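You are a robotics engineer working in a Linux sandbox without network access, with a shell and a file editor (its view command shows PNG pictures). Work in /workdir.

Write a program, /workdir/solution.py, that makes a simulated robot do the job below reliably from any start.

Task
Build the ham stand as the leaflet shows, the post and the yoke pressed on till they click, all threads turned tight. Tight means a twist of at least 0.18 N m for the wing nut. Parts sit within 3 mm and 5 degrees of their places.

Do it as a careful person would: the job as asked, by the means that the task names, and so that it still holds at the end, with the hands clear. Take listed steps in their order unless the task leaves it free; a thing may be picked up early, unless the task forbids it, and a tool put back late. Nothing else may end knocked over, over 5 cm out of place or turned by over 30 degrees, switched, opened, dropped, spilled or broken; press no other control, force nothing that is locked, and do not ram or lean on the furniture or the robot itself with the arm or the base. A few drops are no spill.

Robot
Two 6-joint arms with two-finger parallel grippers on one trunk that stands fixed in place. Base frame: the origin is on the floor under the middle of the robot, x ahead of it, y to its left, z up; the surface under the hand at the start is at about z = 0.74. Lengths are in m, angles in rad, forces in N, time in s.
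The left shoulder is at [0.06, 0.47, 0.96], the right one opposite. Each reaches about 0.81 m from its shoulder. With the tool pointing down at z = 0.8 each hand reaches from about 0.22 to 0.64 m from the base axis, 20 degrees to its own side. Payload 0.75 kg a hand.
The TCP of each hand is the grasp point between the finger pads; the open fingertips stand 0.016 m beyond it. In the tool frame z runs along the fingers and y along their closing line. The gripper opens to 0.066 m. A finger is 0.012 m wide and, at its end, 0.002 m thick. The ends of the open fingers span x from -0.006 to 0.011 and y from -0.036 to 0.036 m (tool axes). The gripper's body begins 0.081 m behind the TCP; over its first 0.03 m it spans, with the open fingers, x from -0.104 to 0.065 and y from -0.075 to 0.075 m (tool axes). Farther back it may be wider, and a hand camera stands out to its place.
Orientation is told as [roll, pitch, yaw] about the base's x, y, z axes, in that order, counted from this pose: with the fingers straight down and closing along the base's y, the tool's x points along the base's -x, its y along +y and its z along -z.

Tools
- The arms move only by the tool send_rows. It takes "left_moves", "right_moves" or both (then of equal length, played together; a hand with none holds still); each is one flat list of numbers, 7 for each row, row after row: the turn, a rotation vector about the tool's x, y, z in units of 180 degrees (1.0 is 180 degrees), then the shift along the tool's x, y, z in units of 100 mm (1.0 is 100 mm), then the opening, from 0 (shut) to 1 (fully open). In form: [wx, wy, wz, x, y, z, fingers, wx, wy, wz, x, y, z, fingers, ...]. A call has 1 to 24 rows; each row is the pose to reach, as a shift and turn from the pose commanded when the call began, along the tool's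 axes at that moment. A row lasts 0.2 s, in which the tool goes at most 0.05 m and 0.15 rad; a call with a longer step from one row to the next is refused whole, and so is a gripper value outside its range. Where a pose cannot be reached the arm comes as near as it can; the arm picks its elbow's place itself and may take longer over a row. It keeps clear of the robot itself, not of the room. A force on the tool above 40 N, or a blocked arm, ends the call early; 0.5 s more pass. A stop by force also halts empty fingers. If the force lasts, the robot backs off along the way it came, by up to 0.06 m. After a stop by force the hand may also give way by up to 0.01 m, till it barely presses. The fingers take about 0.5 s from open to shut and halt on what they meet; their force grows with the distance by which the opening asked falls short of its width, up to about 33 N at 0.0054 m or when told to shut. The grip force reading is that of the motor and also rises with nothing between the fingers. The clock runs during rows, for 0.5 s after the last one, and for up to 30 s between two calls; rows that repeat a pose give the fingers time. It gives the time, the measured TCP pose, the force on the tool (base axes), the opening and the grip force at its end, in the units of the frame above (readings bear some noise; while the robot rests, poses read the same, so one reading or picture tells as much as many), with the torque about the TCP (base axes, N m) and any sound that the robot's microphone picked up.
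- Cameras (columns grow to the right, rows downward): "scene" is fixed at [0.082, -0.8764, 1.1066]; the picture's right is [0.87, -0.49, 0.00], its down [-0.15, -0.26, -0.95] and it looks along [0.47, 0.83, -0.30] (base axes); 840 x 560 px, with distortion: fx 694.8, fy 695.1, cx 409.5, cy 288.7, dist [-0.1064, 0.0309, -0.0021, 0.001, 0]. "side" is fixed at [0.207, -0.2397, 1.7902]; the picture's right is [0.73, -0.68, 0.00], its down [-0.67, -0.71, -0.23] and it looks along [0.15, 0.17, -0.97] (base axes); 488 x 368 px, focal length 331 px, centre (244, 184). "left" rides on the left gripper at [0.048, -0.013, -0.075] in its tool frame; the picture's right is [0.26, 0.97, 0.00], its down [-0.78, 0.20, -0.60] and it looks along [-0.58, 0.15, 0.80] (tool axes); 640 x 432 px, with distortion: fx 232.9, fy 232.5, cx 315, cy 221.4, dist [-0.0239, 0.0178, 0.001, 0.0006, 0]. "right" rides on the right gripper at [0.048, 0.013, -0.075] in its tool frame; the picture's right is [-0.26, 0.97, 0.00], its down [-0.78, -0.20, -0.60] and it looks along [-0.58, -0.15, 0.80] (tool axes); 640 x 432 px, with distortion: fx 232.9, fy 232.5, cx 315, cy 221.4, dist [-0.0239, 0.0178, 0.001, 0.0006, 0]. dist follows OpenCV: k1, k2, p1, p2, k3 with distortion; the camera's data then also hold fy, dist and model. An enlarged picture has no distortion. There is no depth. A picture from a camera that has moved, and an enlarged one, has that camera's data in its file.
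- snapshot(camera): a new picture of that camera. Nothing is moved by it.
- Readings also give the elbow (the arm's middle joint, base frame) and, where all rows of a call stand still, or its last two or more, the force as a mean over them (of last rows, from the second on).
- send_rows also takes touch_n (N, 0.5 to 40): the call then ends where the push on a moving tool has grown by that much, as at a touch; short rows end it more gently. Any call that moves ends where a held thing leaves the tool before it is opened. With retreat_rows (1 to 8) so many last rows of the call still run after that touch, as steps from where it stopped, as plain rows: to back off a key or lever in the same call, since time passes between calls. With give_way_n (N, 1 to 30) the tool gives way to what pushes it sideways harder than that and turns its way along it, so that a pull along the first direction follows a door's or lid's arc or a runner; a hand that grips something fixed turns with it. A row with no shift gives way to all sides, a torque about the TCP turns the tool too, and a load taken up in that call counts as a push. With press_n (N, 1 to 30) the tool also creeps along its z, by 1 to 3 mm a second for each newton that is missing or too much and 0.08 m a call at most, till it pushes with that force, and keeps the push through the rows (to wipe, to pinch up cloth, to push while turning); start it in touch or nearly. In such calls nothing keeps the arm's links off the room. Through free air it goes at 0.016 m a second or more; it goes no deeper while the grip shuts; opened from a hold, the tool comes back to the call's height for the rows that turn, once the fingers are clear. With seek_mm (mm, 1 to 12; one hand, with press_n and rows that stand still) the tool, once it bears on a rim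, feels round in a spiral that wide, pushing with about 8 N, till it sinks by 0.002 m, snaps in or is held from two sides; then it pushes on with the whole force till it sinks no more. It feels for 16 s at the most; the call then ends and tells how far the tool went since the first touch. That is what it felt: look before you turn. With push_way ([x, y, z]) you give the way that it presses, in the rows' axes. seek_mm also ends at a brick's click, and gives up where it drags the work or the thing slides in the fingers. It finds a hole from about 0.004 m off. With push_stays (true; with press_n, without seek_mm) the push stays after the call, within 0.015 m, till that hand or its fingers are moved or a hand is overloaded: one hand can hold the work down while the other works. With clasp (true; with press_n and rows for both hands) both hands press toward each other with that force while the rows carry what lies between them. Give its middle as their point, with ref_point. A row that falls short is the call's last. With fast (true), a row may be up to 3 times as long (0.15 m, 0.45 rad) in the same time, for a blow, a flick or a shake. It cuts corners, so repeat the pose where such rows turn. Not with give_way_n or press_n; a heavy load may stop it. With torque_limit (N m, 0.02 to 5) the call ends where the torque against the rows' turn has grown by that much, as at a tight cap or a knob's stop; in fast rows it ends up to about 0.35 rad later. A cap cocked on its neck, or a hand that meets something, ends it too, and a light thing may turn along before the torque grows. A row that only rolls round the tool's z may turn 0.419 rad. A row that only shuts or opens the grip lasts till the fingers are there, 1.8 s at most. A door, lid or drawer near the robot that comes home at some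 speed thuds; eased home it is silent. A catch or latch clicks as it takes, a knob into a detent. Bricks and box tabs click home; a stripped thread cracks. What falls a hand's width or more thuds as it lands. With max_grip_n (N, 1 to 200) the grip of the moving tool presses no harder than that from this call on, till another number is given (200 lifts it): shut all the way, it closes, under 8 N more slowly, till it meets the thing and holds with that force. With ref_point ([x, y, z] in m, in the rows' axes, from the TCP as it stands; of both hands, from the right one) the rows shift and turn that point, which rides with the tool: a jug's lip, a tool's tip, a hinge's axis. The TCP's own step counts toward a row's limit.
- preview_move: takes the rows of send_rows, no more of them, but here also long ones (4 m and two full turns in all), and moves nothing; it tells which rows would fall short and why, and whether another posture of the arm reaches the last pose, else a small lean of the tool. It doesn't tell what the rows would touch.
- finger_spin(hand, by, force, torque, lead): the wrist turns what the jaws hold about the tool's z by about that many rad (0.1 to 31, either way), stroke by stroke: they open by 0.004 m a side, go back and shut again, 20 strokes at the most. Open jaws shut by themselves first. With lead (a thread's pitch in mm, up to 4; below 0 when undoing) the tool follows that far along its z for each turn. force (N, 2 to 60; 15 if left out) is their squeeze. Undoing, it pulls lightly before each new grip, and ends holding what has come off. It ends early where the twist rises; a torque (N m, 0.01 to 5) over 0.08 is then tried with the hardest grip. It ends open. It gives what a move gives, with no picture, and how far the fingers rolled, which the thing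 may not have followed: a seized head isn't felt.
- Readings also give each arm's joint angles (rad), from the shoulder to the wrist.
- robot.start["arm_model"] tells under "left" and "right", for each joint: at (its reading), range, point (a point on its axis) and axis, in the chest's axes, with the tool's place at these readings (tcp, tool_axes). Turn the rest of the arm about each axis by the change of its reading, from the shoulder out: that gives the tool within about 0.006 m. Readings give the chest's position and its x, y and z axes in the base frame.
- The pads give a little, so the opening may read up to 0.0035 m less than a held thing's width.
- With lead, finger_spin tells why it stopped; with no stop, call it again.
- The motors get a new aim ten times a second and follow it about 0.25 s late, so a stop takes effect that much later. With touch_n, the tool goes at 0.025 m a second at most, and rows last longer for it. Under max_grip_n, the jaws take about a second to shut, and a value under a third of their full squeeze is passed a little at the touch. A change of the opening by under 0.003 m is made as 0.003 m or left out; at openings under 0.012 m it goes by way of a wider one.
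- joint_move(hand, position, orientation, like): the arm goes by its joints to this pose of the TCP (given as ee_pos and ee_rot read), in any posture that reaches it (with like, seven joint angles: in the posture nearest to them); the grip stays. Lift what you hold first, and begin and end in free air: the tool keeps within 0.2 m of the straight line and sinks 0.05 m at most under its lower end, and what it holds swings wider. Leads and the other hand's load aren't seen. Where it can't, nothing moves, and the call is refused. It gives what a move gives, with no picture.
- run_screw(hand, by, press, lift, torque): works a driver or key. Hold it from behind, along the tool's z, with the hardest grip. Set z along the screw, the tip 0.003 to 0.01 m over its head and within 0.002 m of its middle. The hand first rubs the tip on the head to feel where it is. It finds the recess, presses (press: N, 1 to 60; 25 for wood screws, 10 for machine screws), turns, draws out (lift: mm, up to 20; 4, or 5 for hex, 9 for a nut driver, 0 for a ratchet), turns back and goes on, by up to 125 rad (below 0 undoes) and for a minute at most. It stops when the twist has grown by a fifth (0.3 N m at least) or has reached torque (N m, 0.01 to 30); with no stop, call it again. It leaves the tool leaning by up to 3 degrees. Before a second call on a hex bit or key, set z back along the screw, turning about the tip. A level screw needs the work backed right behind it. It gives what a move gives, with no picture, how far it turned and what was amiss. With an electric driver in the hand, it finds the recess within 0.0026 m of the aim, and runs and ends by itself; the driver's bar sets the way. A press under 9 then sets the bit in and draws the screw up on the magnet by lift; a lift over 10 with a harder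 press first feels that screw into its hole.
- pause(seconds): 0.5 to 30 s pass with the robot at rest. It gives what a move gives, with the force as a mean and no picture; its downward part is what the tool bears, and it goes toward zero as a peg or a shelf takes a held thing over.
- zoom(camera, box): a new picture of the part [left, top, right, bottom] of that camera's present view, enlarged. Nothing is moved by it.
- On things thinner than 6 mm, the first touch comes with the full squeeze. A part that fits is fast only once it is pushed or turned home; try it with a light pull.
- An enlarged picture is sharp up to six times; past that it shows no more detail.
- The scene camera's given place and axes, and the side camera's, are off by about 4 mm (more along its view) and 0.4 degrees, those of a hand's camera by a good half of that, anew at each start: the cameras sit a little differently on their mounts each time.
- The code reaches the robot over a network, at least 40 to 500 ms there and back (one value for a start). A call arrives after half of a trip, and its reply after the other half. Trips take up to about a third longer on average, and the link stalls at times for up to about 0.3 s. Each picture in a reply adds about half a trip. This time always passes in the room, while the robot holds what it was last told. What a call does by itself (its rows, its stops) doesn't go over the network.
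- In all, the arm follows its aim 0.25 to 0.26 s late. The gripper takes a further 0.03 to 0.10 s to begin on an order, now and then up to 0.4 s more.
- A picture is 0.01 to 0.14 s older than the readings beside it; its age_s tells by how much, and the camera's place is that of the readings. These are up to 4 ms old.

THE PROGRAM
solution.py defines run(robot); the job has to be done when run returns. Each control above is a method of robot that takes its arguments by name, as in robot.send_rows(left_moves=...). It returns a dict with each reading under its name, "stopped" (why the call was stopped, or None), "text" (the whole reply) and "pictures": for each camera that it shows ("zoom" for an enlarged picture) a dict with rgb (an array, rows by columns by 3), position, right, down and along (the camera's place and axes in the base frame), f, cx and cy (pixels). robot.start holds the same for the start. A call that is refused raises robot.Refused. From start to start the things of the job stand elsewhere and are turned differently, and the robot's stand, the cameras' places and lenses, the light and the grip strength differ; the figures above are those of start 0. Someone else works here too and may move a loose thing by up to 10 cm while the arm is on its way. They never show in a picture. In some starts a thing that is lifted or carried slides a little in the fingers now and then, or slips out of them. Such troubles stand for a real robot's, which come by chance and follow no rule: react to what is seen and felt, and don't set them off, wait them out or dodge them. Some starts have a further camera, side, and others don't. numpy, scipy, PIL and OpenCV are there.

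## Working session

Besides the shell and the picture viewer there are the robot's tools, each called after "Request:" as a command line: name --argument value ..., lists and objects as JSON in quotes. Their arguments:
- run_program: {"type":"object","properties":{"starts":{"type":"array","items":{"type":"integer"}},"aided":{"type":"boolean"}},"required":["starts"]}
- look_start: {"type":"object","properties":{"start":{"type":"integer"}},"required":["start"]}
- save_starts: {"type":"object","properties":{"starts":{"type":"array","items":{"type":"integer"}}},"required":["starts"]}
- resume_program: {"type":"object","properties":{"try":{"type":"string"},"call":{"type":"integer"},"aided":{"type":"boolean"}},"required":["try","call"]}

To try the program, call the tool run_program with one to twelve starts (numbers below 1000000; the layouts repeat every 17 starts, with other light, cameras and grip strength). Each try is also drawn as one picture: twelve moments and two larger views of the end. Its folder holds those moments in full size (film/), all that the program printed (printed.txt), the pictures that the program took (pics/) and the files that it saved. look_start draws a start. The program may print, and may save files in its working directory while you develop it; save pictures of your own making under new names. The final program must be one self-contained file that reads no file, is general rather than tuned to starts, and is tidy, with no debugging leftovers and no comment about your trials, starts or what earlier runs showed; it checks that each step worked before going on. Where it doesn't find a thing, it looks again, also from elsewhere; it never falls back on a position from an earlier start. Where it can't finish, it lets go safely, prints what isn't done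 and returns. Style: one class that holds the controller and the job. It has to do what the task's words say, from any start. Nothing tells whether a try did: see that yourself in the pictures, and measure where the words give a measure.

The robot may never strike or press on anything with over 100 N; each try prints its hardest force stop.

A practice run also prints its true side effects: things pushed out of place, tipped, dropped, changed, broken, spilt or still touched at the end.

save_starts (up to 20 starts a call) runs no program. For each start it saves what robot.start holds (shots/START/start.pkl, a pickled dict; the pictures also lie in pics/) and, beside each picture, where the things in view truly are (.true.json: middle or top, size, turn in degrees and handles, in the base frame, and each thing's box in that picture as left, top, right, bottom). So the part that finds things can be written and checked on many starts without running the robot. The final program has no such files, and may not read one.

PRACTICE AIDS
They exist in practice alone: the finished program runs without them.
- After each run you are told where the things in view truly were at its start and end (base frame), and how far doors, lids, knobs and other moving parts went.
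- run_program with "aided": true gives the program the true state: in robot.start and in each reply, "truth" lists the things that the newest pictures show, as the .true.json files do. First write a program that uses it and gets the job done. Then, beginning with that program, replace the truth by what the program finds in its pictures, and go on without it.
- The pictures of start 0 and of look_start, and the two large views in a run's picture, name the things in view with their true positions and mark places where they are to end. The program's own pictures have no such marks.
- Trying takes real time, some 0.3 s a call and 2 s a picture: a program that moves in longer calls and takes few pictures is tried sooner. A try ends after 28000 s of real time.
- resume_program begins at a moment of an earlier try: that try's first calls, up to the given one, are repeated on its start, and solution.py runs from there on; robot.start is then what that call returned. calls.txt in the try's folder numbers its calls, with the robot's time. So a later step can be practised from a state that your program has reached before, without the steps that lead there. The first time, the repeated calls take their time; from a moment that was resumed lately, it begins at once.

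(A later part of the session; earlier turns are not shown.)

```bash
cd /workdir; cat src/b_parts.py; cat src/c_state.py
```

```text
# ---------------------------------------------------------------- the parts and how they can be held

BOARD_TOP = TABLE + 28 * MM
PIN, MORTISE = np.array([-90.0, 0, 0]), np.array([140.0, 0, 0])
UPRIGHT, X_UP, Y_UP, Y_DOWN = np.eye(4), turn(Y, -np.pi / 2), turn(X, np.pi / 2), turn(X, -np.pi / 2)
ALONG_Y, ALONG_X, ALL_ROUND = (turn(Z, np.radians(a)) for a in ([0, 180], [90, 270], np.arange(0, 360, 15)))
FINGERTIP = 17.5
FINGER_END = np.array([3.7, 0, FINGERTIP])
PALM_BODY, FOREARM_BODY = body_of(PALM), body_of(FOREARM)
FINGER_SKIN, PALM_SKIN, FOREARM_SKIN = skin_of(finger_solids(0), 7), skin_of(PALM, 18), skin_of(FOREARM, 40)
HAND_SKIN = np.r_[FINGER_SKIN, PALM_SKIN]
HAND_SPREAD = np.r_[np.sign(FINGER_SKIN) * [0, 0.5, 0], 0 * PALM_SKIN]
HAND_MARGIN = 0.7 * MM + 0.06 * (FINGERTIP * MM - HAND_SKIN[:, 2]).clip(0, 0.15)


def hand_points(gaps):
    return HAND_SKIN + HAND_SPREAD * np.asarray(gaps)[..., None, None]


def resting(kind, *turns):
    """Poses of a part on a level face at height nought, each with the degrees after which its outline repeats."""
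    corners = np.concatenate(SHAPES[kind][0]) * MM
    return [(raised(R, -apply(R, corners)[:, 2].min()), period) for R, period in turns]


def grasps_at(point, closings, width, leans, best=None, cost=0.0, inset=5.0, aside=3.7, low=False, play=12, rolls=(0,)):
    """Grasps of a point, leaning about the closing line; leans above nought put the camera on top.

    'best' is the lean for seating the part, if the grasp serves for that. The point lies 'inset' behind the
    fingertips; with 'low' it gives the height of their lowest corner instead. 'rolls' tilt the closing line.
    """
    grasps = []
    for closing, lean, roll in itertools.product(closings, leans, rolls):
        R = closing @ DOWN @ turn(Y, np.radians(lean)) @ turn(X, np.radians(roll))
        opening = min(FULL_OPENING / MM, width + play)
        centre = np.add(point, low * abs(R[2, :3]) @ (inset, opening / 2, inset) * UP)
        T = shift(centre * MM) @ R @ shift(np.array([-aside, 0, inset - FINGERTIP]) * MM)
        grasps.append(Bag(T=T, width=width * MM, opening=opening * MM, cost=cost, rolled=roll != 0,
                          seating=np.inf if best is None else ((lean - best) / 45) ** 2))
    return grasps


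def far_grasps_at(point, closings, width, leans=(-20, 0, 20), **more):
    """Rolled grasps, which reach some centimetres farther; they only serve to fetch a part."""
    return grasps_at(point, closings, width, leans, cost=3, rolls=(-15, 15), **more)


def usable(grasps, solids, margin=2 * MM):
    """Those grasps, as arrays, at which the hand gets to the part and touches it with the fingertips only."""
    body, kept = body_of(solids), []
    for g in grasps:
        tests = [(backed(g.T, back), g.opening, margin) for back in (0, 0.015, 0.035)] + [(g.T, g.width + 4 * MM * g.rolled, -1.2 * MM)]
        for T, gap, least in tests:
            points = apply(T, hand_points(gap))
            points = points[norm(points - body.centre, axis=1) < body.radius + margin]
            if len(points) and distance_to(body, points).min() < least:
                break
        else:
            kept.append(g)
    return Bag(**{key: np.array([vars(g)[key] for g in kept]) for key in vars(kept[0])})


def part_of(kind, colour, area, mass, rests, grasps, symmetries=ALONG_Y, stands=()):
    """Colour, area seen from above, mass, ways to lie, to be stood for a moment and to be held."""
    return Bag(colour=colour, area=area, mass=mass, rests=resting(kind, *rests), stands=resting(kind, *stands),
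               symmetries=symmetries, grasps=usable(sum(grasps, []), SHAPES[kind][0]), skin=skin_of(SHAPES[kind][0], 9))


SLIGHT, ANY, LYING = range(-50, 41, 10), range(-140, 141, 10), (-110, -90, -70, 70, 90, 110)
PARTS = {
    'board': Bag(colour='wood', area=60000, mass=0, rests=[(shift((BOARD_TOP - TABLE) * UP), 360)], stands=[]),
    'ring': part_of('ring', 'plain', 1400, 0.02, [(UPRIGHT, 10)],
                    [grasps_at((0, 0, 1.8), ALONG_Y[:1], 42, SLIGHT, 0, low=True)], ALL_ROUND),
    'cradle': part_of('cradle', 'plain', 4400, 0.1, [(UPRIGHT, 180)],
                      [grasps_at((0, 0, 15.3), ALONG_X[:1], 42, SLIGHT, 0, inset=8)]
                      + [grasps_at((0, y, 28), ALONG_X[:1], 42, SLIGHT, None, 3, 8) for y in (-37, 37)]
                      + [far_grasps_at((0, 0, 13), ALONG_X[:1], 42, inset=8)]),
    'post': part_of('post', 'dark', 8500, 0.17, [(X_UP, 360)],
                    [grasps_at((0, 0, z), ALONG_Y[:1], 50, ANY, None, cost, 7) for z, cost in ((70, 0.1), (45, 0.5))]
                    + [grasps_at((0, 0, z), ALONG_Y[:1], 50, range(55, 81, 5), 70, cost, 8)
                       for z, cost in ((60, 0.1), (75, 0), (90, 0.1), (110, 0.5))]
                    + [far_grasps_at((0, 0, 70), ALONG_Y[:1], 50, LYING, inset=2, play=16)]),
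    'brace': part_of('brace', 'dark', 4000, 0.06, [(Y_UP, 360), (Y_DOWN, 360)],
                     [grasps_at((0, 0, 7), ALONG_X, 56, ANY), grasps_at((-3, 0, -10), ALONG_X, 34.4, ANY, None, 3),
                      far_grasps_at((-3, 0, -10), ALONG_X, 34.4, LYING, inset=0)]
                     + [grasps_at((x, 0, z), ALONG_Y, 18, range(-50, 61, 10), 35, cost, 8)
                        for x, z, cost in ((2, 30, 0.1), (8, 45, 0), (14, 60, 0.2))], UPRIGHT[None], [(UPRIGHT, 360)]),
    'yoke': part_of('yoke', 'wood', 4000, 0.1, [(X_UP, 360), (UPRIGHT, 180)],
                    [grasps_at((0, y, 41), ALONG_Y[:1], 29.5, ANY, None, 0.3, play=22) for y in (-41.2, 41.2)]
                    + [grasps_at((0, y, 41), ALONG_Y[:1], 29.5, range(50, 76, 5), 62, 0.3, play=22) for y in (-41.2, 41.2)]
                    + [grasps_at((0, 0, 13), ALONG_X[:1], 32, SLIGHT, 0, 0, 7),
                       grasps_at((10, 0, 11.9), [Y_UP], 24, ANY, None, 1, play=16)]
                    + [far_grasps_at((0, y, 41), ALONG_Y[:1], 29.5, LYING, play=22) for y in (-41.2, 41.2)]),
    'bar': part_of('bar', 'plain', 3000, 0.05, [(UPRIGHT, 180)],
                   [grasps_at((0, y, 2.5), ALONG_X[:1], 26, SLIGHT, 0, abs(y) / 40, low=True) for y in (-22, 0, 22)]
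                   + [grasps_at((0, y, 2.5), ALONG_X[:1], 26, SLIGHT, None, 3, low=True) for y in (-45, 45)]
                   + [far_grasps_at((0, y, 1.6), ALONG_X[:1], 26, low=True) for y in (-30, 0, 30)]),
    'nut': part_of('nut', 'plain', 500, 0.03, [(UPRIGHT, 180)],
                   [grasps_at((0, 0, 2.2), ALONG_Y[:1], 20, SLIGHT, None, 0.1, low=True),
                    grasps_at((0, 0, 2.2), turn(Z, np.radians([-25, 25])), 20, SLIGHT, None, 3, low=True),
                    grasps_at((0, 0, 13), ALONG_X[:1], 39.4, SLIGHT, None, 4),
                    far_grasps_at((0, 0, 1.6), ALONG_Y[:1], 20, low=True),
                    grasps_at((0, 0, 2.2), ALONG_Y[:1], 20, [0], 0, aside=1, low=True)]),
}

# The board is slid by its pin and by the wall between its end and the outer mortise.
END_OF_BOARD = ([box(span, (-80, 80), (-26, 0)) for span in ((60, 130.5), (149.5, 190))]
                + both_sides([box((130, 150), (19.5, 80), (-26, 0))], Y))
HANDLES = [usable(grasps_at(PIN + (0, 0, 6), ALL_ROUND, 9.9, SLIGHT, low=True, play=22), SHAPES['board'][0]),
           usable(sum((grasps_at((169.8, y, -11), ALONG_X, 40.5, range(-50, 51, 10), cost=abs(y) / 40, low=True)
                       for y in (-8, -4, 0, 4, 8)), []), END_OF_BOARD, 3 * MM)]


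def seat_of(kind, place, depth, play, sideways=0, fastening=None, holds=()):
    """Where a part goes on the board, how far it slides on, how loosely it sits and how far aside it comes down.

    A part that has to click or to be screwed tight has 'holds', the poses of the hand for that.
    """
    return Bag(kind=kind, body=body_of(SHAPES[kind][0]), T=shift(place * MM), depth=depth * MM, play=spread(*play),
               fastening=fastening, sideways=np.array([-sideways * MM, 0, 0]), holds=np.array([hold.T for hold in holds]))


def presses_at(height):
    return grasps_at((0, 0, height), ALL_ROUND, 0, range(-20, 21, 10), inset=0)


FIRM, SWIVELLING, ON_THREAD = (0.2, 0.15), (0.3, (0.2, 0.2, 1.5)), (0.25, (0.3, 0.3, 4))
HUB = grasps_at((0, 0, 4), ALONG_Y, 20, [0], inset=0, aside=0.5)
SEATS = [seat_of('ring', PIN, 21, SWIVELLING),
         seat_of('cradle', PIN + (0, 0, 8.7), 12.3, SWIVELLING),
         seat_of('post', MORTISE, 19.4, FIRM, fastening='click', holds=presses_at(155)),
         seat_of('brace', MORTISE - (42.3, 0, 0), 19.2, (0.3, 0.7), sideways=10),
         seat_of('yoke', MORTISE + (0, 0, 140), 15, FIRM, fastening='click', holds=presses_at(23)),
         seat_of('bar', MORTISE + (0, 0, 190), 22.2, (0.4, (0.2, 0.2, 0.6)), sideways=28),
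         seat_of('nut', MORTISE + (0, -42, 204), 8.2, ON_THREAD, fastening='thread', holds=HUB),
         seat_of('nut', MORTISE + (0, 42, 204), 8.2, ON_THREAD, fastening='thread', holds=HUB)]
PITCH, STROKE, CLEAR_OF_WINGS, TIGHT = 1.25 * MM, np.pi / 2, 56 * MM, 0.33


# ---------------------------------------------------------------- maps of the table

MAP_CORNER, MAP_SIZE, CELL = np.array([0.1, -0.72]), np.array([400, 720]), 2 * MM
LEVELS = TABLE + np.array([0, 12, 24, 40, 65, 100, 150, 220]) * MM
VOXELS = np.stack(np.meshgrid(*(MAP_CORNER[k] + CELL * np.arange(0.5, MAP_SIZE[k], 2) for k in (X, Y)), LEVELS,
                              indexing='ij'), -1).astype(np.float32)
NOWHERE = np.zeros(MAP_SIZE, np.uint8)


def cells_of(points):
    index = np.rint((points[..., :2] - MAP_CORNER) / CELL).astype(int).clip(0, MAP_SIZE - 1)
    return index[..., 0], index[..., 1]


def grown(heights, margin):
    return cv2.dilate(heights, cv2.getStructuringElement(cv2.MORPH_ELLIPSE, (2 * round(margin / CELL) + 1,) * 2))


def heights_of(*solids):
    """A map of the tops of convex solids on the table."""
    heights = np.full(MAP_SIZE, TABLE, np.float32)
    for V in sorted(solids, key=lambda V: V[:, 2].max()):
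        cv2.fillConvexPoly(heights, cv2.convexHull(np.int32(np.c_[cells_of(V)[::-1]])), float(V[:, 2].max()))
    return heights


def footprint(*solids):
    return np.uint8(heights_of(*solids) > TABLE + MM)


def solids_at(body, T):
    return [apply(T, V) for V in body.solids]


def between(A, B, count):
    """Frames on the straight way from A to B, without A."""
    return np.array([nudge(A, offset(A, B) * k / count) for k in range(1, count + 1)])


def cheapest_visits(cost, stay, at_goal):
    """Pose, arm and grasp at both ends of each leg of the cheapest way from pose nought to a goal, in up to three legs."""
    ahead, layers, visits, here = np.where(at_goal, stay, np.inf), [], [], 0
    for _ in range(3):
        onward = (cost + ahead[:, None, None]).min(0)
        layers.append((ahead, onward))
        ahead = np.where(at_goal, stay, (cost + onward).min((1, 2)) + stay)
    for ahead, onward in layers[::-1] if ahead[0] < np.inf else ():
        if not at_goal[here]:
            a, g = np.unravel_index((cost[here] + onward).argmin(), onward.shape)
            there = (cost[:, a, g] + ahead).argmin()
            visits, here = visits + [(here, a, g), (there, a, g)], there
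    return visits


# ---------------------------------------------------------------- the controller

SEEN, PROVEN, SURE = 0.42, 0.55, 0.7
FINEST = 0.33 * MM
APPROACH, LIFT, BERTH, CIRCLING = 0.055, 0.03, 0.008, 0.002
RISES = (0.04, 0.09, 0.14, 0.2, 0.27)
SLANTS = [(0, 0), (0.15, 0), (0.35, 0), (0.2, 0.2), (0.2, -0.2), (0.02, 0.15), (0.02, -0.15)]
ASKEW = np.radians(18)
PATIENCE = 7
WANDER = np.array([1.5, 1.5, 2, 3, 3, 3]) * 1e-3
ARM_ERRORS = np.r_[np.radians([1.2, 1.2, 1.2, 3.5, 1.2, 3.5]), np.radians([0, 0.15, 0.3, 0.4, 0.4, 0]), WANDER]
ON_SUPPORT = spread((1, 1, 0.001), (0.001, 0.001, 1.5))
IN_HAND = spread((1, 0.2, 1), (0.6, 2, 0.6))
ANY_WAY = spread(1, 2)
COARSE, FINE = spread((1.5, 1.5, 1), 2), spread((0.5, 0.5, 1), 0.8)

# Poses of the left hand, mirrored for the right: place, turn towards the middle, lean ahead and lean aside.
AT_REST = (0.3, 0.42, 1.03, 0, 0, 0)
VIEWS = [(0.27, 0.36, 1.04, 0, 0.2, 0), (0.27, 0.1, 1.04, 0.2, 0.2, 0), (0.45, 0.1, 1.03, 0.2, 0.25, 0),
         (0.48, 0.38, 1.03, 0, 0.25, 0)]
MORE_VIEWS = [(0.27, 0.23, 1.06, 0, 0.3, 0), (0.38, 0.22, 1.06, 0, 0.2, 0), (0.28, 0.0, 1.04, 0.4, 0.3, 0),
              (0.5, 0.24, 1.05, 0, 0.35, 0), (0.36, 0.5, 1.05, 0, 0.2, 0), (0.52, 0.46, 1.02, 1.3, 0.3, 0)]


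class HamStand:
    """The robot's picture of the scene, its moves and the job."""

    def __init__(self, robot):
        self.robot, self.reply, self.clicked, self.surveyed = robot, robot.start, False, False
        self.nodes, self.P, self.cameras = [], np.zeros((0, 0)), {}
        self.arms = [self.add_arm(name) for name in SIDES]
        for name in ('side', 'scene'):
            if name in robot.start['pictures']:
                self.add_camera(name, None, spread((3, 3, 6), 0.35))
        self.things = [self.add_thing(kind) for kind in [*SHAPES, 'nut']]
        self.board = self.things[0]
        self.assembly = self.board.model
        self.unknown, self.berth = np.ones(VOXELS.shape[:3], bool), BERTH

    # ------------------------------------------------------------ a tree of frames under one Kalman filter

    def add_node(self, name, parent, T, deviations, **more):
        first = len(self.P)
        self.P = np.pad(self.P, (0, len(deviations)))
        self.P[first:, first:] = np.diag(np.square(deviations))
        node = Bag(name=name, parent=parent, T=T, at=slice(first, len(self.P)), basis=np.eye(6), errors=None, **more)
        self.nodes.append(node)
        return node

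    def add_arm(self, name):
        """An arm's errors are, for each joint, an offset, a sag under torque and a part that wanders with posture."""
        shoulder = shift(np.add(self.robot.start['chest position'], (0.06, 0.47 * SIDES[name], 0)))
        base = self.add_node(name + ' shoulder', None, shoulder, spread(2, 0.3))
        arm = self.add_node(name, base, np.eye(4), ARM_ERRORS, shoulder=shoulder, held=None, leg=None, command=None,
                            opening=1.0, gap=self.robot.start[name + '_finger_gap'])
        arm.errors, arm.q = np.zeros(18), self.joints_in(self.robot.start, arm)
        arm.tool = self.add_node(name + ' tool', arm, np.eye(4), spread(1.5, 0.5))
        self.refresh(arm)
        arm.camera = self.add_camera(name, arm, spread(2.2, 0.25))
        return arm

    def add_camera(self, name, arm, deviations):
        lens = view_of(self.robot.start['pictures'][name])
        T = inv(arm.shoulder @ tool_of(arm.q)) @ lens.T if arm else lens.T
        self.cameras[name] = self.add_node(name, arm.tool if arm else None, T, deviations, lens=lens, arm=arm)
        return self.cameras[name]

    def add_thing(self, kind):
        return self.add_node(kind, None, np.eye(4), ANY_WAY, model=edge_model(*SHAPES[kind]), found=False, seat=None,
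                             fast=False, sought=False, slack=ON_SUPPORT, doubts=np.zeros((2, 1000)))

    @staticmethod
    def joints_in(reply, arm):
        mirror = -SIDES[arm.name]
        return np.delete(reply[arm.name + '_joint angles'], 2) * [mirror, 1, 1, mirror, 1, mirror]

    @staticmethod
    def load_of(arm):
        return PARTS[arm.held.name].mass if arm.held else 0.0

    def refresh(self, arm):
        torque = mechanics(arm.q, self.load_of(arm))[1]
        weights = np.c_[np.eye(6), np.diag(torque), np.eye(6)]
        arm.slip = weights @ arm.errors
        arm.T = tool_of(arm.q + arm.slip)
        arm.basis = np.kron(np.eye(2), arm.T[:3, :3].T) @ mechanics(arm.q + arm.slip)[0] @ weights

    def sense(self, arm, q):
        """Takes in new joint readings; the wandering errors are the less certain the farther the joints went."""
        moved = abs(q - arm.q)
        kept, wander = np.exp(-moved.sum() / 1.5), np.arange(arm.at.stop - 6, arm.at.stop)
        arm.errors[12:] *= kept
        self.P[wander] *= kept
        self.P[:, wander] *= kept
        self.P[wander, wander] += (1 - kept ** 2) * WANDER ** 2 + 0.2 * np.minimum(moved, 0.0015) ** 2
        arm.q = q
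        self.refresh(arm)

    def note(self, reply):
        self.reply = reply
        self.clicked |= any(sound in str(reply.get('heard')) for sound in ('snap', 'click'))
        for arm in self.arms:
            arm.gap = reply[arm.name + '_finger_gap']
            self.sense(arm, self.joints_in(reply, arm))
        return reply

    def pose(self, node):
        return self.pose(node.parent) @ node.T if node.parent else node.T

    def sensitivity(self, node, viewer, point):
        """How a point of a node moves, as another node sees it, with the filter's state."""
        A = np.zeros((6, len(self.P)))
        for link, sign in ((node, 1), (viewer, -1)):
            while link:
                A[:, link.at] += sign * carry_over(self.pose(link), point) @ link.basis
                link = link.parent
        return A

    def update(self, A, fit):
        """Takes in a fit; as the filter is linear, no single one may shrink the uncertainty more than tenfold."""
        PA = self.P @ A.T
        gain = PA @ inv(np.eye(6) + 1.01 * fit.information @ A @ PA)
        change = gain @ fit.pull
        self.P -= gain @ fit.information @ PA.T
        self.P = (self.P + self.P.T) / 2
        for node in self.nodes:
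            if node.errors is None:
                node.T = node.T @ nudge(np.eye(4), change[node.at])
            else:
                node.errors += change[node.at]
                self.refresh(node)

    def loosen(self, thing, deviations):
        """Grants that a thing may have moved about its middle; the deviations are in the axes of what bears it."""
        A = inv(carry_over(thing.T, apply(thing.T, thing.model.centre))) * deviations
        self.P[thing.at, thing.at] += A @ A.T

    def put(self, thing, parent, T, slack, amount):
        """Notes that a thing now is at T, on the table, on another thing or in a hand, and which ways it can move."""
        thing.parent, thing.T = parent, inv(self.pose(parent)) @ T if parent else T
        thing.found, thing.slack = True, slack
        self.P[thing.at], self.P[:, thing.at] = 0, 0
        self.loosen(thing, amount * slack + spread(0.1, 0.1))

    # ------------------------------------------------------------ looking

    def take(self, camera, points=None):
        """A whole picture, or an enlarged one around some points."""
        if points is None:
            picture = self.robot.snapshot(camera=camera.name)['pictures'][camera.name]
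        else:
            lens = camera.lens
            lens.T = self.pose(camera)
            pixels, depth = project(lens, points)
            pixels, least = pixels.clip(0, lens.size), max(1 / 6, lens.f * FINEST / max(np.median(depth), 0.05))
            size = lens.size * min(1, max(least, *(np.ptp(pixels, axis=0) * 1.15 + 24) / lens.size))
            corner = np.clip((pixels.min(0) + pixels.max(0) - size) / 2, 0, lens.size - size)
            part = [int(v) for v in (*corner, *(corner + size))]
            picture = self.robot.zoom(camera=camera.name, box=part)['pictures']['zoom']
        view = view_of(picture)
        view.camera, view.T = camera, self.pose(camera)
        return view

    def corners(self, *things):
        return np.concatenate([apply(self.pose(thing), thing.model.corners) for thing in things])

    def screens(self, view, but=None):
        """What may stand in the way of a view, each as body, pose and margin."""
        screens = [(thing.model, self.pose(thing), (0.8 if self.holder(thing) else -0.3) * MM) for thing in self.things
                   if thing.found and thing is not but and not (thing.fast and but is self.board)]
        for arm in self.arms:
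            T, own = self.pose(arm.tool), view.camera is arm.camera
            screens.append((body_of(finger_solids(arm.gap)), T, (0.8 if own else 4) * MM))
            if not own:
                forearm = self.pose(arm.parent) @ joint_frames(arm.q + arm.slip)[2]
                screens += [(PALM_BODY, T, 8 * MM), (FOREARM_BODY, forearm, 10 * MM)]
        return screens

    def measure(self, view, thing):
        """Fits a thing where it is expected, or else near by. Gives the score, or None if it is out of sight.

        The board is fitted together with all that is mounted on it, and never to the edges of a held part. As its long
        edges also fit at wrong places, it has to fit well while its place is vague.
        """
        T, screens = self.pose(thing), self.screens(view, thing)
        model = self.assembly if thing is self.board else thing.model
        held = view.camera.arm and view.camera.arm.held
        view.covered = None
        if held and held is not thing:
            view.covered = cv2.dilate(silhouette(view, held.model, self.pose(held)), np.ones((5, 5)))
        A = self.sensitivity(thing, view.camera, T[:3, 3])
        covariance = A @ self.P @ A.T + np.diag(spread(0.05, 0.05) ** 2)
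        fit = fit_edges(view, model, T, covariance, screens)
        if fit and fit.score < SURE:
            axes = (T @ inv(thing.T))[:3, :3]
            moves = carry_over(frame(apply(T, thing.model.centre), axes), T[:3, 3]) * 5 * thing.slack
            moved = fit_edges(view, model, T, covariance + moves @ moves.T, screens)
            if moved and moved.score > max(SEEN + 0.05, fit.score + 0.08) and moved.count > 0.7 * fit.count:
                self.loosen(thing, 5 * thing.slack)
                fit = moved
        vague = thing is self.board and np.trace(covariance[:3, :3]) > (9 * MM) ** 2
        if not fit or fit.score < (SURE if vague else SEEN):
            return 0 if fit and fit.count > 40 else None
        self.update(A, fit)
        view.T = self.pose(view.camera)
        return fit.score

    def measure_fingers(self, arm):
        """Finds how the camera sits on the hand from the outline of the open fingers."""
        blades = edge_model(finger_solids(arm.gap)[::3])
        blades.crease[:] = False
        for _ in range(2):
            view = self.take(arm.camera, apply(self.pose(arm.tool), box((-8, 25), (-45, 45), (-20, 20)) * MM))
            T = self.pose(arm.tool)
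            A = self.sensitivity(arm.tool, arm.camera, T[:3, 3])
            fit = fit_edges(view, blades, T, A @ self.P @ A.T, [])
            if fit and fit.score > SEEN:
                self.update(A, fit)

    def blobs_like(self, view, thing):
        """Unexplained patches of a thing's colour and size, each with the best resting poses for its outline."""
        view.colours = view.colours or colours_of(view)
        known, hands = np.ones(view.size[::-1], bool), np.zeros(view.size[::-1], bool)
        for body, T, margin in self.screens(view, thing):
            if body is not self.board.model:
                covered = cv2.dilate(silhouette(view, body, T), np.ones((5, 5))) > 0
                known, hands = known & ~covered, hands | covered & (margin > 0)
        part, board = PARTS[thing.name], np.zeros_like(known)
        if self.board.found and thing is not self.board:
            board = cv2.dilate(silhouette(view, self.board.model, self.pose(self.board)), np.ones((3, 3))) > 0
        mask = known & view.colours[part.colour] & ~(board & (part.colour == 'wood'))
        count, labels, stats, centres = cv2.connectedComponentsWithStats(
            cv2.morphologyEx(np.uint8(mask), cv2.MORPH_OPEN, np.ones((3, 3))))
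        blobs, clear = [], np.pad((view.colours['table'] | board) & known | ~known & ~hands, 6)
        for k in range(1, count):
            blob = labels == k
            level = BOARD_TOP if board[blob].mean() > 0.7 else TABLE
            place = point_at(view, centres[k], level + 0.012)
            share = stats[k, cv2.CC_STAT_AREA] * (project(view, place)[1] / view.f / MM) ** 2 / part.area
            if 0.2 < place[0] < 0.8 and abs(place[1]) < 0.62 and 0.2 < share < 3:
                away = cv2.distanceTransform(np.pad(np.uint8(~blob), 6, constant_values=1), cv2.DIST_L2, 3)
                if clear[(away > 2) & (away < 6)].mean() > (0.4 if thing is self.board else 0.7):
                    rests = [(raised(T, level), period) for T, period in part.rests + part.stands]
                    blobs.append(outline_matches(view, thing.model, rests, place, blob, known))
        return sorted((matches for matches in blobs if matches[0][0] > 0.6), key=lambda matches: -matches[0][0])

    def search(self, view, thing):
        """Seeks a missing thing in a whole picture and checks the likely places in enlarged ones."""
        for matches in self.blobs_like(view, thing)[:3]:
            guesses = []
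            for rating, T in matches:
                if rating > matches[0][0] - 0.2 and all(norm(offset(T, other)[3:]) > 0.3 for other in guesses):
                    guesses.append(T)
            near = self.take(view.camera, apply(guesses[0], thing.model.corners))
            fits = [(self.try_guess(near, thing, T), T) for T in guesses[:8]]
            fit, T = max(fits, key=lambda pair: pair[0].score if pair[0] else 0)
            rivals = [other.score for other, guess in fits if other and norm(offset(guess, T)[3:]) > 1]
            if fit and fit.score > PROVEN and not (thing is self.board and fit.score < max(rivals, default=0) + 0.04):
                on_board = apply(T, thing.model.corners)[:, 2].min() > TABLE + 0.012
                thing.seat = None
                self.put(thing, self.board if on_board else None, T, ON_SUPPORT, 20)
                self.update(self.sensitivity(thing, view.camera, T[:3, 3]), fit)
                view.T = near.T = self.pose(view.camera)
                self.measure(near, thing)
                return True
        return bool(thing.seat) and self.find_on_seat(view.camera, thing)

    def find_on_seat(self, camera, thing):
        """Seeks a part where it was put on; on a pin or a stud it may have turned by any angle."""
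        T, play = self.pose(thing), thing.seat.play
        view = self.take(camera, self.corners(thing))
        fits = [self.try_guess(view, thing, T @ R) for R in ALL_ROUND[:12 if play[5] > np.radians(1) else 1]]
        fit = max(fits, key=lambda fit: fit.score if fit else 0)
        if not fit or fit.score < PROVEN:
            return False
        self.put(thing, self.board, T @ turn(Z, heading(fit.T) - heading(T)), play, 3)
        thing.found = (self.measure(view, thing) or 0) > SEEN
        return thing.found

    def try_guess(self, view, thing, T):
        """Fits a thing from a resting pose whose outline roughly agrees with the picture."""
        screens = self.screens(view, thing)
        points = edge_points(view, thing.model, T, screens, 5)
        if len(points.J) < 10:
            return None
        A = self.sensitivity(None, view.camera, T[:3, 3])
        J = points.J[:, :6] * (points.depth / view.f / (0.05 * thing.model.radius + 2.5 * MM))[:, None]
        prior = inv(A @ self.P @ A.T + np.diag((20 * ON_SUPPORT + spread(0.3, 0.2)) ** 2)) + J.T @ J / len(J)
        return fit_edges(view, thing.model, T, inv(prior), screens)

    def review(self, camera):
        """Takes a whole picture: checks the known things, seeks the missing ones and notes where the table is free."""
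        view = self.take(camera)
        for thing in self.things:
            if thing.found and not thing.seat and not self.holder(thing):
                score = self.measure(view, thing)
                thing.found = score is None or not camera.arm or score > (PROVEN if thing is self.board else SEEN)
            if not thing.found and (self.board.found or thing is self.board):
                self.search(view, thing)
        view.T = self.pose(camera)
        pixels, depth = project(view, VOXELS)
        inside = in_picture(view, pixels, depth)
        pixels = tuple(np.rint(pixels[inside]).astype(int).T[::-1])
        free = (view.colours or colours_of(view))['table'][pixels]
        for thing in self.things:
            if thing.found and camera.arm and not self.holder(thing):
                beside = grown(footprint(self.corners(thing)), 0.04)[cells_of(VOXELS[inside])]
                free |= cv2.dilate(silhouette(view, thing.model, self.pose(thing)), np.ones((5, 5)))[pixels] & beside > 0
        self.unknown[inside] &= ~free
```

```bash
cd /workdir; cat src/d_motion.py; cat src/e_plan.py
```

```text
    # ------------------------------------------------------------ moving

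    def joints_at(self, arm, T):
        """The joint readings at which the tool truly is at T."""
        return joints_for(inv(self.pose(arm.parent)) @ T @ inv(arm.tool.T)) - arm.slip

    def lead(self, arm, q, way=0):
        """How far the command must lie ahead of joints that are to move a given way (-1, 0 or 1) to q."""
        torque = mechanics(q, self.load_of(arm))[1]
        return way * (STICTION + STICTION_UNDER_LOAD * abs(torque)) - SAG * torque

    def anchor(self, arm):
        """Makes the commanded pose known by commanding, in free air, the pose that the arm is in."""
        command = arm.q + self.lead(arm, arm.q)
        T = arm.shoulder @ tool_of(command)
        angles = Rotation.from_matrix((T @ DOWN)[:3, :3]).as_euler('xyz')
        self.note(self.robot.joint_move(hand=arm.name, position=T[:3, 3].tolist(), orientation=angles.tolist(),
                                        like=list(self.reply[arm.name + '_joint angles'])))
        arm.command = command

    def send(self, tracks, **options):
        """Plays joint commands, given for each arm as rows of six angles and an opening.

        Gives why it stopped early, if it did; the commanded pose is then only roughly known until it is anchored.
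        """
        dense = [[np.r_[arm.command, arm.opening]] for arm, _ in tracks]
        for goals in zip(*(rows for _, rows in tracks)):
            count = 1
            for rows, goal in zip(dense, goals):
                T = tool_of(np.linspace(rows[-1], goal, 7)[:, :6])
                steps = inv(T[:-1]) @ T[1:]
                turns = Rotation.from_matrix(steps[:, :3, :3]).magnitude()
                pace = 6 * max(norm(steps[:, :3, 3], axis=1).max() / 0.042, turns.max() / 0.125)
                count = max(count, int(pace / (3 if np.array_equal(rows[-1][:5], goal[:5]) else 1)) + 1)
            for rows, goal in zip(dense, goals):
                rows.extend(np.linspace(rows[-1], goal, count + 1)[1:])
        for first in range(1, len(dense[0]), 24):
            moves = {}
            for (arm, _), rows in zip(tracks, dense):
                rows = np.array(rows[first:first + 24])
                steps = inv(tool_of(arm.command)) @ tool_of(rows[:, :6])
                turns = Rotation.from_matrix(steps[:, :3, :3]).as_rotvec() / np.pi
                moves[arm.name + '_moves'] = np.c_[turns, 10 * steps[:, :3, 3], rows[:, 6].clip(0, 1)].ravel().tolist()
                arm.command, arm.opening = rows[-1, :6], rows[-1, 6]
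            if self.note(self.robot.send_rows(**moves, **options))['stopped']:
                for arm, _ in tracks:
                    arm.command = arm.q + self.lead(arm, arm.q)
                return self.reply['stopped']
            for arm, _ in tracks if 'out of reach' in self.reply['text'] else ():
                self.anchor(arm)
        return None

    def play(self, arm, commands):
        stopped = self.send([(arm, np.c_[commands, np.full(len(commands), arm.opening)])])
        if stopped:
            raise RuntimeError(f'a push was stopped: {stopped}')

    def follow(self, *paths, opening=None):
        """Leads arms through joint readings, ahead of sag and friction, and then relaxes them so they don't creep."""
        tracks = []
        for arm, path in paths:
            commands, q, way = [], arm.q, 0
            for goal in path:
                way = np.where(abs(goal - q) > 0.0004, np.sign(goal - q), way)
                commands += [] if commands else [q + self.lead(arm, q, way)]
                commands.append(goal + self.lead(arm, goal, way))
                q = goal
            commands += [commands[-1]] * 3 + [q + self.lead(arm, q)]
            tracks.append((arm, np.c_[commands, np.full(len(commands), arm.opening if opening is None else opening)]))
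        stopped = self.send(tracks)
        if stopped:
            raise RuntimeError(f'a move was stopped: {stopped}')

    def travel(self, arm, T, gap=None):
        """A move through free air that keeps clear of all things."""
        carried = apply(arm.held.T, PARTS[arm.held.name].skin) if arm.held else None
        path = self.way(arm, self.pose(arm.tool), T, gap or arm.gap, self.room(), carried)
        if path is None:
            raise RuntimeError(f'the {arm.name} arm finds no free way')
        self.follow((arm, path), opening=gap and gap / FULL_OPENING)

    def line(self, arm, T, step=0.015, whole=True):
        """Joint readings on the straight way to a pose; unless the 'whole' way is needed, as far as the arm gets."""
        here = self.pose(arm.tool)
        path = self.joints_at(arm, between(here, T, int(norm(offset(here, T)[:3]) / step) + 1))
        smooth = abs(np.diff(path, axis=0, prepend=[arm.q])).max(1) < 1.2
        sound = np.logical_and.accumulate(smooth & (path[:, 4] > LEAST_BEND))
        if whole and not sound.all():
            raise RuntimeError(f'the {arm.name} arm falls short')
        return path[sound] if sound[0] else arm.q[None]

    def glide(self, arm, T, step=0.015, whole=True):
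        self.follow((arm, self.line(arm, T, step, whole)))

    def lift(self, arm, height):
        self.glide(arm, raised(self.pose(arm.tool), height), whole=False)

    def leverage(self, arm, T, point, tolerances):
        """How the joints move a point that rides with the tool, and how far it is from where T has it, in tolerances."""
        here = self.pose(arm.tool)
        weigh = carry_over(shift(here[:3, 3]), point) / tolerances[:, None]
        return weigh @ mechanics(arm.q + arm.slip)[0], weigh @ offset(here, T)

    def trim(self, arm, T, point, tolerances):
        """A short, exact move of a point, if it is worth it. As each joint that moves adds scatter, big ones may stay."""
        J, error = self.leverage(arm, T, point, tolerances)
        best, least = None, error @ error - 2
        for chosen in itertools.product((0, 1), repeat=3):
            A = J * (*chosen, 1, 1, 1)
            step = damped_inverse(A) @ error
            cost = norm(error - A @ step) ** 2 + norm(A * SCATTER) ** 2 / 2
            if cost < least and arm.q[4] + step[4] > LEAST_BEND:
                best, least = step, cost
        if best is not None:
            count = int(norm(offset(self.pose(arm.tool), T)[:3]) / 0.003) + 1
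            self.follow((arm, np.linspace(arm.q, arm.q + best, count + 1)[1:]))
        return best is not None

    def circle_down(self, arm, T, point):
        """Lowers a point by shoulder and wrist while the wrist makes it circle, so that chamfers can guide it."""
        J, error = self.leverage(arm, T, point, FINE)
        path = np.linspace(arm.q, arm.q + damped_inverse(J * (0, 1, 0, 1, 1, 1)) @ error, 21)
        left = np.arange(len(path))[::-1, None]
        circles = CIRCLING * np.minimum(1, left / 4) * np.c_[np.cos(left * np.pi / 2.5), np.sin(left * np.pi / 2.5)]
        sways = circles / FINE[:2] @ damped_inverse(J * (0, 0, 0, 1, 1, 1))[:, :2].T
        way = np.sign(path[-1] - arm.q) * (0, 1, 0, 0, 0, 0)
        rows = [q + self.lead(arm, q, way) + sway for q, sway in zip(path, sways)]
        self.play(arm, rows + rows[-1:] * 2 + [path[-1] + self.lead(arm, path[-1])])

    def push(self, arm, T, force, point, step=0.004):
        """Moves straight to a pose and bears down there at a point, by commanding past it as far as the joints yield."""
        path = self.line(arm, T, step)
        J = carry_over(shift(T[:3, 3]), point) @ mechanics(path[-1])[0]
        give = np.linspace(0, force, int(force / 5) + 2)[1:, None] * (J[:3].T @ -UP) / STIFFNESS
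        way = np.sign(np.round((path[-1] - arm.q) / 0.002)).astype(int)
        rows = [q + self.lead(arm, q, way) for q in path]
        self.play(arm, rows + list(rows[-1] + give[[*range(len(give)), -1, -1]]))

    def press(self, arm, force, point):
        """Bears down at a point from where the arm has come to rest."""
        J = carry_over(shift(self.pose(arm.tool)[:3, 3]), point) @ mechanics(arm.q)[0]
        self.play(arm, [arm.q + self.lead(arm, arm.q) - force * (J[:3].T @ UP) / STIFFNESS] * 3)

    def roll(self, arm, angle, gap, **options):
        """Sets the fingers and then turns the last joint alone to an angle."""
        opening = gap / FULL_OPENING
        return self.send([(arm, [np.r_[arm.command, opening], np.r_[arm.command[:5], angle, opening]])], **options)

    def relax(self, arm):
        self.send([(arm, [np.r_[arm.q + self.lead(arm, arm.q), arm.opening]] * 2)])

    def set_fingers(self, arm, gap):
        self.send([(arm, [np.r_[arm.command, gap / FULL_OPENING]] * 2)])

    # ------------------------------------------------------------ planning

    def room(self, *but, planned=()):
        """Height maps of what the hands must keep off at work ('hard') and on the way ('wide'), and had better ('soft').

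        Other things are only known as what no picture showed to be table, so just their lower part is taken as certain.
        The 'planned' seats count as filled.
        """
        levels = np.cumprod(self.unknown, 2).sum(2).repeat(2, 0).repeat(2, 1)
        nearest = ndimage.minimum_filter1d((levels == 0).argmax(0) + 1000 * (levels > 0).all(0), 121)
        brink = np.arange(MAP_SIZE[0])[:, None] < nearest
        others = np.where(brink, TABLE, np.r_[TABLE, LEVELS[1:], 1.05][levels]).astype(np.float32)
        solids = [V for thing in self.things if thing.found and thing not in but and not self.holder(thing)
                  for V in solids_at(thing.model, self.pose(thing))]
        heights = heights_of(*solids, *(V for seat in planned for V in solids_at(seat.body, self.pose(self.board) @ seat.T)))
        hard = grown(np.maximum(heights, others.clip(max=TABLE + 0.04)), 3 * MM)
        return Bag(hard=hard, wide=np.maximum(hard, grown(heights, self.berth)),
                   soft=grown(np.maximum(heights, others), 10 * MM), heights=heights, taken=np.uint8(levels > 0))

    def holder(self, thing):
        return next((arm for arm in self.arms if arm.held is thing), None)

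    def crowding(self, arm, T, gaps, room, margin=None, carried=None):
        """For poses of the tool: nought if the arm is well clear, one if it is close to something, else infinite.

        Poses that are passed on the way have a 'margin' of height, and have to keep wider off.
        """
        forearm = self.pose(arm.parent) @ joint_frames(np.nan_to_num(self.joints_at(arm, T) + arm.slip))[2]
        hand = apply(T, hand_points(np.broadcast_to(gaps, len(T)))) - HAND_MARGIN[:, None] * UP
        limit, margin = (room.hard, 0) if margin is None else (room.wide, margin)
        bodies = [(hand, limit), (apply(forearm, FOREARM_SKIN) - 0.015 * UP, limit)]
        cost = np.where(hand[..., 0].min(1) < TRUNK, np.inf, 0)
        for points, limit in bodies + ([] if carried is None else [(apply(T, carried), room.hard)]):
            cells, height = cells_of(points), points[..., 2] - margin
            cost = np.maximum(cost, np.where((height < limit[cells]).any(1), np.inf, (height < room.soft[cells]).any(1)))
        return cost

    def effort(self, arm, T, lift, caution=0):
        """How awkward it is to reach tool poses, to back away and to lift from them; 'caution' shuns a stretched arm."""
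        ways = (T, backed(T, APPROACH), raised(T, lift))
        q = [self.joints_at(arm, way) for way in ways]
        twisted = np.max([abs(other - q[0]).max(-1) for other in q[1:]], 0) > 1
        stretch = np.nan_to_num(1 - (np.min(q, 0)[..., 2] - LOWEST[2]) / 0.3).clip(0, 1)
        near_trunk = norm(backed(ways[1], WRIST_TO_TOOL)[..., :2, 3], axis=-1) < TRUNK + 0.07
        cost = sum(map(strain, q)) / 2 + 0.5 * tilt(T) ** 2 + caution * stretch ** 2
        return np.where(twisted | near_trunk, np.inf, cost)

    def closeness(self, arm, T, gaps, room):
        """The crowding at grasps and on the way to them."""
        cost = self.crowding(arm, T, gaps, room)
        for back in (0.02, APPROACH):
            free = np.flatnonzero(cost < np.inf)
            if len(free):
                cost[free] = np.maximum(cost[free], self.crowding(arm, backed(T[free], back), gaps[free], room))
        return cost

    def stops_for(self, thing, room, rests, bound_for, keep_off=0):
        """Poses in which a part can be put down on free table or on the board, mostly on its way to some pose."""
        board, poses = self.pose(self.board), []
        holes = footprint(apply(board, box((70, 155), (-25, 25), (0,)) * MM))
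        on_board = (room.heights > BOARD_TOP - 0.003) & (room.heights < BOARD_TOP + 0.003)
        free_board = (grown(np.uint8(~on_board | holes), 8 * MM) == 0) & (PARTS[thing.name].colour != 'wood')
        free_table = grown(np.uint8((room.heights > TABLE + MM) | room.taken), 12 * MM) == 0
        places = np.array(list(itertools.product(np.arange(0.28, 0.7, 0.02), np.arange(-0.5, 0.5, 0.02), [0])))
        off_table, off_board = np.broadcast_to(keep_off, (2, *MAP_SIZE))
        for rest, period in rests:
            for yaw in np.radians(np.arange(0, period, 15)):
                T = turn(Z, yaw + heading(board)) @ rest
                T[:2, 3] -= apply(T, thing.model.centre)[:2]
                cells = cells_of(apply(T, PARTS[thing.name].skin[::3]) + places[:, None])
                for free, level in ((free_table & (off_table == 0), TABLE), (free_board & (off_board == 0), board[2, 3])):
                    poses += list(shift(places[free[cells].all(1)] + level * UP) @ T)
        poses = np.reshape(poses, (-1, 4, 4))
        detour = sum(norm((poses - T)[:, :2, 3], axis=1) for T in (self.pose(thing), bound_for))
        return poses[np.argsort((detour + 0.2) ** 2 * np.random.default_rng(0).random(len(poses)))[:1500]]

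    def to_seat(self, thing, seat, room):
        """The first leg of the best way to a part's seat, or None."""
        part, goal = PARTS[thing.name], self.pose(self.board) @ seat.T
        return self.route(thing, goal[None], self.stops_for(thing, room, part.rests + part.stands, goal), room, room, seat)

    def to_free_place(self, thing, room, area, planned=()):
        """The leg to a place off an area of the table and off the ends of the board, where hands have to work; or None."""
        later = self.room(thing, planned=planned)
        ends = [apply(self.pose(self.board), box(span, (-90, 90), (0,)) * MM) for span in ((-135, -55), (150, 200))]
        area = grown(area | footprint(*solids_at(thing.model, self.pose(thing))), 0.01)
        goals = self.stops_for(thing, later, PARTS[thing.name].rests, self.pose(self.board), [area, footprint(*ends)])
        return self.route(thing, goals, goals[:0], room, later)

    def route(self, thing, goals, stops, room, later, seat=None):
        """The first leg of the best way to bring a part to one of its goals, with up to two stops, or None.

        The part is taken in the room as it is now, and has to be within reach at its goal in the 'later' one.
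        """
        part, start = PARTS[thing.name], self.pose(thing)
        grasps, poses = part.grasps, np.concatenate([start[None], goals, stops])
        at_goal = (np.arange(len(poses)) > 0) & (np.arange(len(poses)) <= len(goals))
        holds, seated = part.symmetries[:, None] @ grasps.T, at_goal & bool(seat)
        n, s, g = self.holds_above_ground(thing, poses, holds, seated)
        extra = grasps.cost / 2 + np.where(seated[:, None], grasps.seating, 0)
        lift = LIFT + seated[n] * (seat.depth if seat else 0)
        cost = np.full((len(poses), len(holds), 2, len(grasps.T)), np.inf, np.float32)
        for a, arm in enumerate(self.arms):
            cost[n, s, a, g] = self.effort(arm, poses[n] @ holds[s, g], lift[:, None]) + extra[n, g] + thing.doubts[a, g] / 2
        checked, holder = np.zeros(len(poses), bool), self.holder(thing)
        if holder:
            cost[0], checked[0] = np.inf, True
            cost[(0, holder.leg.symmetry, *holder.leg.index)] = 0
        around = apply(poses, part.skin[::7])
        cramped = grown(np.uint8(later.taken | (later.heights > TABLE + MM)), 0.035)[cells_of(around)].mean(1)
        distance, on_board = norm(poses[:, :2, 3] - start[:2, 3], axis=1), around[..., 2].min(1) > TABLE + 0.02
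        stay = 1.5 + distance * (1 if seat else 3) + np.where(on_board, 0.3 if seat else 1.5, 2 * cramped)
        while visits := cheapest_visits(cost.min(1), stay, at_goal):
            fresh = list({n for n, _, _ in visits if not checked[n]})
            for n, (a, arm) in itertools.product(fresh, enumerate(self.arms)):
                s, g = np.nonzero(cost[n, :, a] < np.inf)
                if len(s):
                    cost[n, s, a, g] += self.closeness(arm, poses[n] @ holds[s, g], grasps.opening[g], later if n else room)
            checked[fresh] = True
            if fresh:
                continue
            visits = [(n, cost[n, :, a, g].argmin(), a, g) for n, a, g in visits]
            for n, s, a, g in visits[bool(holder):]:
                if not self.gets_to(self.arms[a], thing, poses[n], holds[s, g], g, later if n else room, seated[n] and seat):
                    near = 1 + np.flatnonzero(norm((poses[1:] - poses[n])[:, :2, 3], axis=1) < 0.03)
                    cost[(near, slice(None), a) if n and not seated[n] else (n, s, a, g)] = np.inf
                    break
            else:
                (_, first, a, g), (there, second, _, _) = visits[:2]
                return Bag(arm=self.arms[a], index=(a, g), symmetry=first, hold=holds[first, g], width=grasps.width[g],
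                           opening=grasps.opening[g], goal=poses[there] @ holds[second, g] @ inv(holds[first, g]),
                           seat=seat if at_goal[there] else None, thing=thing)
        return None

    def gets_to(self, arm, thing, T, hold, g, room, seat):
        """Whether there are free ways between the arm's rest and a part at some pose, with the part and without it."""
        part, rest, above = PARTS[thing.name], self.station(arm, *AT_REST), LIFT * UP
        if seat:
            above = above + seat.depth * UP + self.pose(self.board)[:3, :3] @ seat.sideways
        ends = [(backed(T @ hold, APPROACH), part.grasps.opening[g], None),
                (shift(above) @ T @ hold, part.grasps.width[g], apply(inv(hold), part.skin))]
        return all(self.way(arm, rest, end, gap, room, carried) is not None for end, gap, carried in ends)

    @staticmethod
    def holds_above_ground(thing, poses, holds, seated):
        """The indices of pose, symmetry and grasp at which the hand points down and clears what the part rests on."""
        rows, kinds = np.unique(poses[:, 2, :3].round(3) + 0.0, axis=0, return_inverse=True)
        points = hand_points(PARTS[thing.name].grasps.opening)
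        down, clear = [], []
        for up in rows:
            ups = up @ holds[..., :3, :3]
            lowest = ((ups[:, :, None] * points).sum(-1) - HAND_MARGIN).min(-1) + holds[..., :3, 3] @ up
            down.append(ups[..., 2] < -0.15)
            clear.append(lowest > (thing.model.corners @ up).min())
        return np.nonzero(np.array(down)[kinds] & (np.array(clear)[kinds] | seated[:, None, None]))

    def fastening_hold(self, thing, opening):
        """The best arm and hold for pressing a part home or for turning it."""
        holds, room = thing.seat.holds, self.room(thing)
        T = self.pose(thing) @ holds
        costs = [self.effort(arm, T, LIFT) + self.closeness(arm, T, np.full(len(T), opening), room) + 4 * tilt(T) ** 2
                 + 0.3 * abs(np.nan_to_num(self.joints_at(arm, T)[:, 5]) + STROKE) for arm in self.arms]
        a, g = np.unravel_index(np.argmin(costs), np.shape(costs))
        if costs[a][g] == np.inf:
            raise RuntimeError(f'the {thing.name} is out of reach')
        return Bag(arm=self.arms[a], hold=holds[g], opening=opening)

    def ways_up(self, arm, T, gap, room, carried):
        """Free straight ways up from a pose, also slanting to the shoulder or aside, as joint readings with their cost."""
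        inward = (self.pose(arm.parent) - T)[:3, 3] * [1, 1, 0]
        ways = [Bag(path=self.joints_at(arm, T[None]), cost=0)]
        for height, (pull, aside) in itertools.product(RISES, SLANTS):
            step = height * UP + pull * inward + aside * np.cross(UP, inward)
            line = between(T, shift(step) @ T, 3 * int(norm(step) / 0.036 + 1))
            path = np.r_[ways[0].path, self.joints_at(arm, line[2::3])]
            if strain(path[-1]) < np.inf and abs(np.diff(path, axis=0)).max() < 0.5:
                crowding = self.crowding(arm, line, gap, room, 0, carried)
                if crowding[1 if pull else -1:].max() < np.inf:
                    ways.append(Bag(path=path, cost=norm(step) + 0.05 * crowding.clip(max=10).sum()))
        return ways

    def way(self, arm, here, there, gap, room, carried=None):
        """Joint readings that lead from one pose to another, as low as is safe; or None."""
        best, least = None, np.inf
        pairs = list(itertools.product(*(self.ways_up(arm, T, gap, room, carried) for T in (here, there))))
        tops = tool_of(np.array([(up.path[-1], down.path[-1]) for up, down in pairs]))[..., :3, 3]
        costs = [up.cost + down.cost for up, down in pairs] + norm(tops[:, 0] - tops[:, 1], axis=1)
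        for k in np.argsort(costs):
            if costs[k] < least:
                up, down = (way.path for way in pairs[k])
                across = np.linspace(up[-1], down[-1], int(abs(up[-1] - down[-1]).max() / 0.04) + 3)
                margin = 0.02 * np.sin(np.linspace(0, np.pi, len(across)))[:, None] ** 0.5 * min(1, len(across) / 10)
                T = self.pose(arm.parent) @ tool_of(across + arm.slip) @ arm.tool.T
                cost = costs[k] + 0.4 * self.crowding(arm, T, gap, room, margin, carried).max()
                if cost < least:
                    best, least = np.r_[up[1:], across[[0, -1]], down[::-1]], cost
        return best

    def seat_effort(self, boards):
        """How awkward all the steps would be with the board at some poses."""
        board, total = self.pose(self.board), 0
        solids = solids_at(self.board.model, board)
        moves = (boards @ inv(board))[:, None]
        for seat in SEATS:
            part, grasps = PARTS[seat.kind], PARTS[seat.kind].grasps
            T = board @ seat.T @ part.symmetries[::1 + len(part.symmetries) // 20, None] @ grasps.T
            g = np.broadcast_to(np.arange(len(grasps.T)), T.shape[:2])
            T, g = T[grasps.seating[g] < np.inf], g[grasps.seating[g] < np.inf]
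            heights = heights_of(*solids)
            points = apply(T, hand_points(grasps.opening[g])) - HAND_MARGIN[:, None] * UP
            hard, soft = ((points[..., 2] < grown(heights, m)[cells_of(points)]).any(1) for m in (3 * MM, 10 * MM))
            cost = (grasps.cost[g] + grasps.seating[g] + soft)[~hard]
            efforts = [(self.effort(arm, moves @ T[~hard], LIFT + seat.depth, 3) + cost).min(1) for arm in self.arms]
            total = total + np.min(efforts, 0)
            solids += solids_at(seat.body, board @ seat.T)
        return total

    def handles_for(self, path, room=None):
        """Arms and holds for sliding the board along a path, with their effort."""
        choices = []
        left_first = apply(path[0], PIN * MM)[1] > apply(path[0], MORTISE * MM)[1]
        for arm, handle in zip(self.arms if left_first else self.arms[::-1], HANDLES):
            T = path[[0, len(path) // 2, -1], None] @ handle.T
            pull = (T[-1] - T[0])[:, :3, 3]
            across = (pull * T[0, :, :3, X]).sum(1) ** 2 / ((pull ** 2).sum(1) + 1e-4)
            cost = self.effort(arm, T, 0.01).max(0) + handle.cost + across * (handle is HANDLES[0])
            free = np.flatnonzero(cost < np.inf)
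            if room and len(free):
                cost[free] += self.closeness(arm, T[0, free], handle.opening[free], room)
            g = cost.argmin()
            choices.append(Bag(arm=arm, hold=handle.T[g], opening=handle.opening[g], width=handle.width[g], cost=cost[g]))
        return choices

    def sweep(self, goal, room):
        """The board's path to a pose, the area it covers, the parts in its way and whether anything else is."""
        board = self.pose(self.board)
        path = np.r_[board[None], between(board, goal, 8)]
        prints = [apply(T, self.board.model.solids[0]) for T in path]
        now, area = footprint(prints[0]), footprint(*prints)
        blocked = (grown(area, 8 * MM) & room.taken & (grown(now, 10 * MM) == 0)).sum() > 12
        area = grown(area, 14 * MM) | grown(footprint(prints[-1]), 26 * MM)
        in_way = [thing for thing in self.things[1:] if thing.found and thing.parent is None
                  and area[cells_of(apply(self.pose(thing), PARTS[thing.name].skin))].any()]
        return Bag(path=path, area=area, in_way=in_way, blocked=blocked)

    def work_place(self):
        """The sweep that brings all steps within easy reach, or None if the board had best stay."""
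        board, room = self.pose(self.board), self.room()
        goals = []
        for x, y, yaw in itertools.product(np.arange(0.32, 0.55, 0.02), np.arange(-0.28, 0.29, 0.02), range(-24, 25, 8)):
            T = turn(Z, np.radians(yaw)) @ board
            goals.append(shift(np.r_[[x, y] - apply(T, MORTISE * MM)[:2], 0]) @ T)
        goals = np.array([T for T in goals if norm((T - board)[:3, 3]) < 0.32])
        costs = (2 * self.seat_effort(goals) + 6 * norm((goals - board)[:, :3, 3], axis=1)
                 + 2 * norm((goals - board)[:, :2, 0], axis=1) ** 2)
        best, least = None, 2 * self.seat_effort(board[None])[0] - 4
        for goal, cost in sorted(zip(goals, costs), key=lambda pair: pair[1]):
            if cost >= least:
                break
            sweep = self.sweep(goal, room)
            cost += 1.2 * len(sweep.in_way)
            if cost < least and not sweep.blocked:
                whole, rest = (sum(handle.cost for handle in self.handles_for(sweep.path[k:])) / 2 for k in (0, 4))
                if cost + min(whole, rest + 2) < least:
                    best, least = sweep, cost + min(whole, rest + 2)
        return best
```

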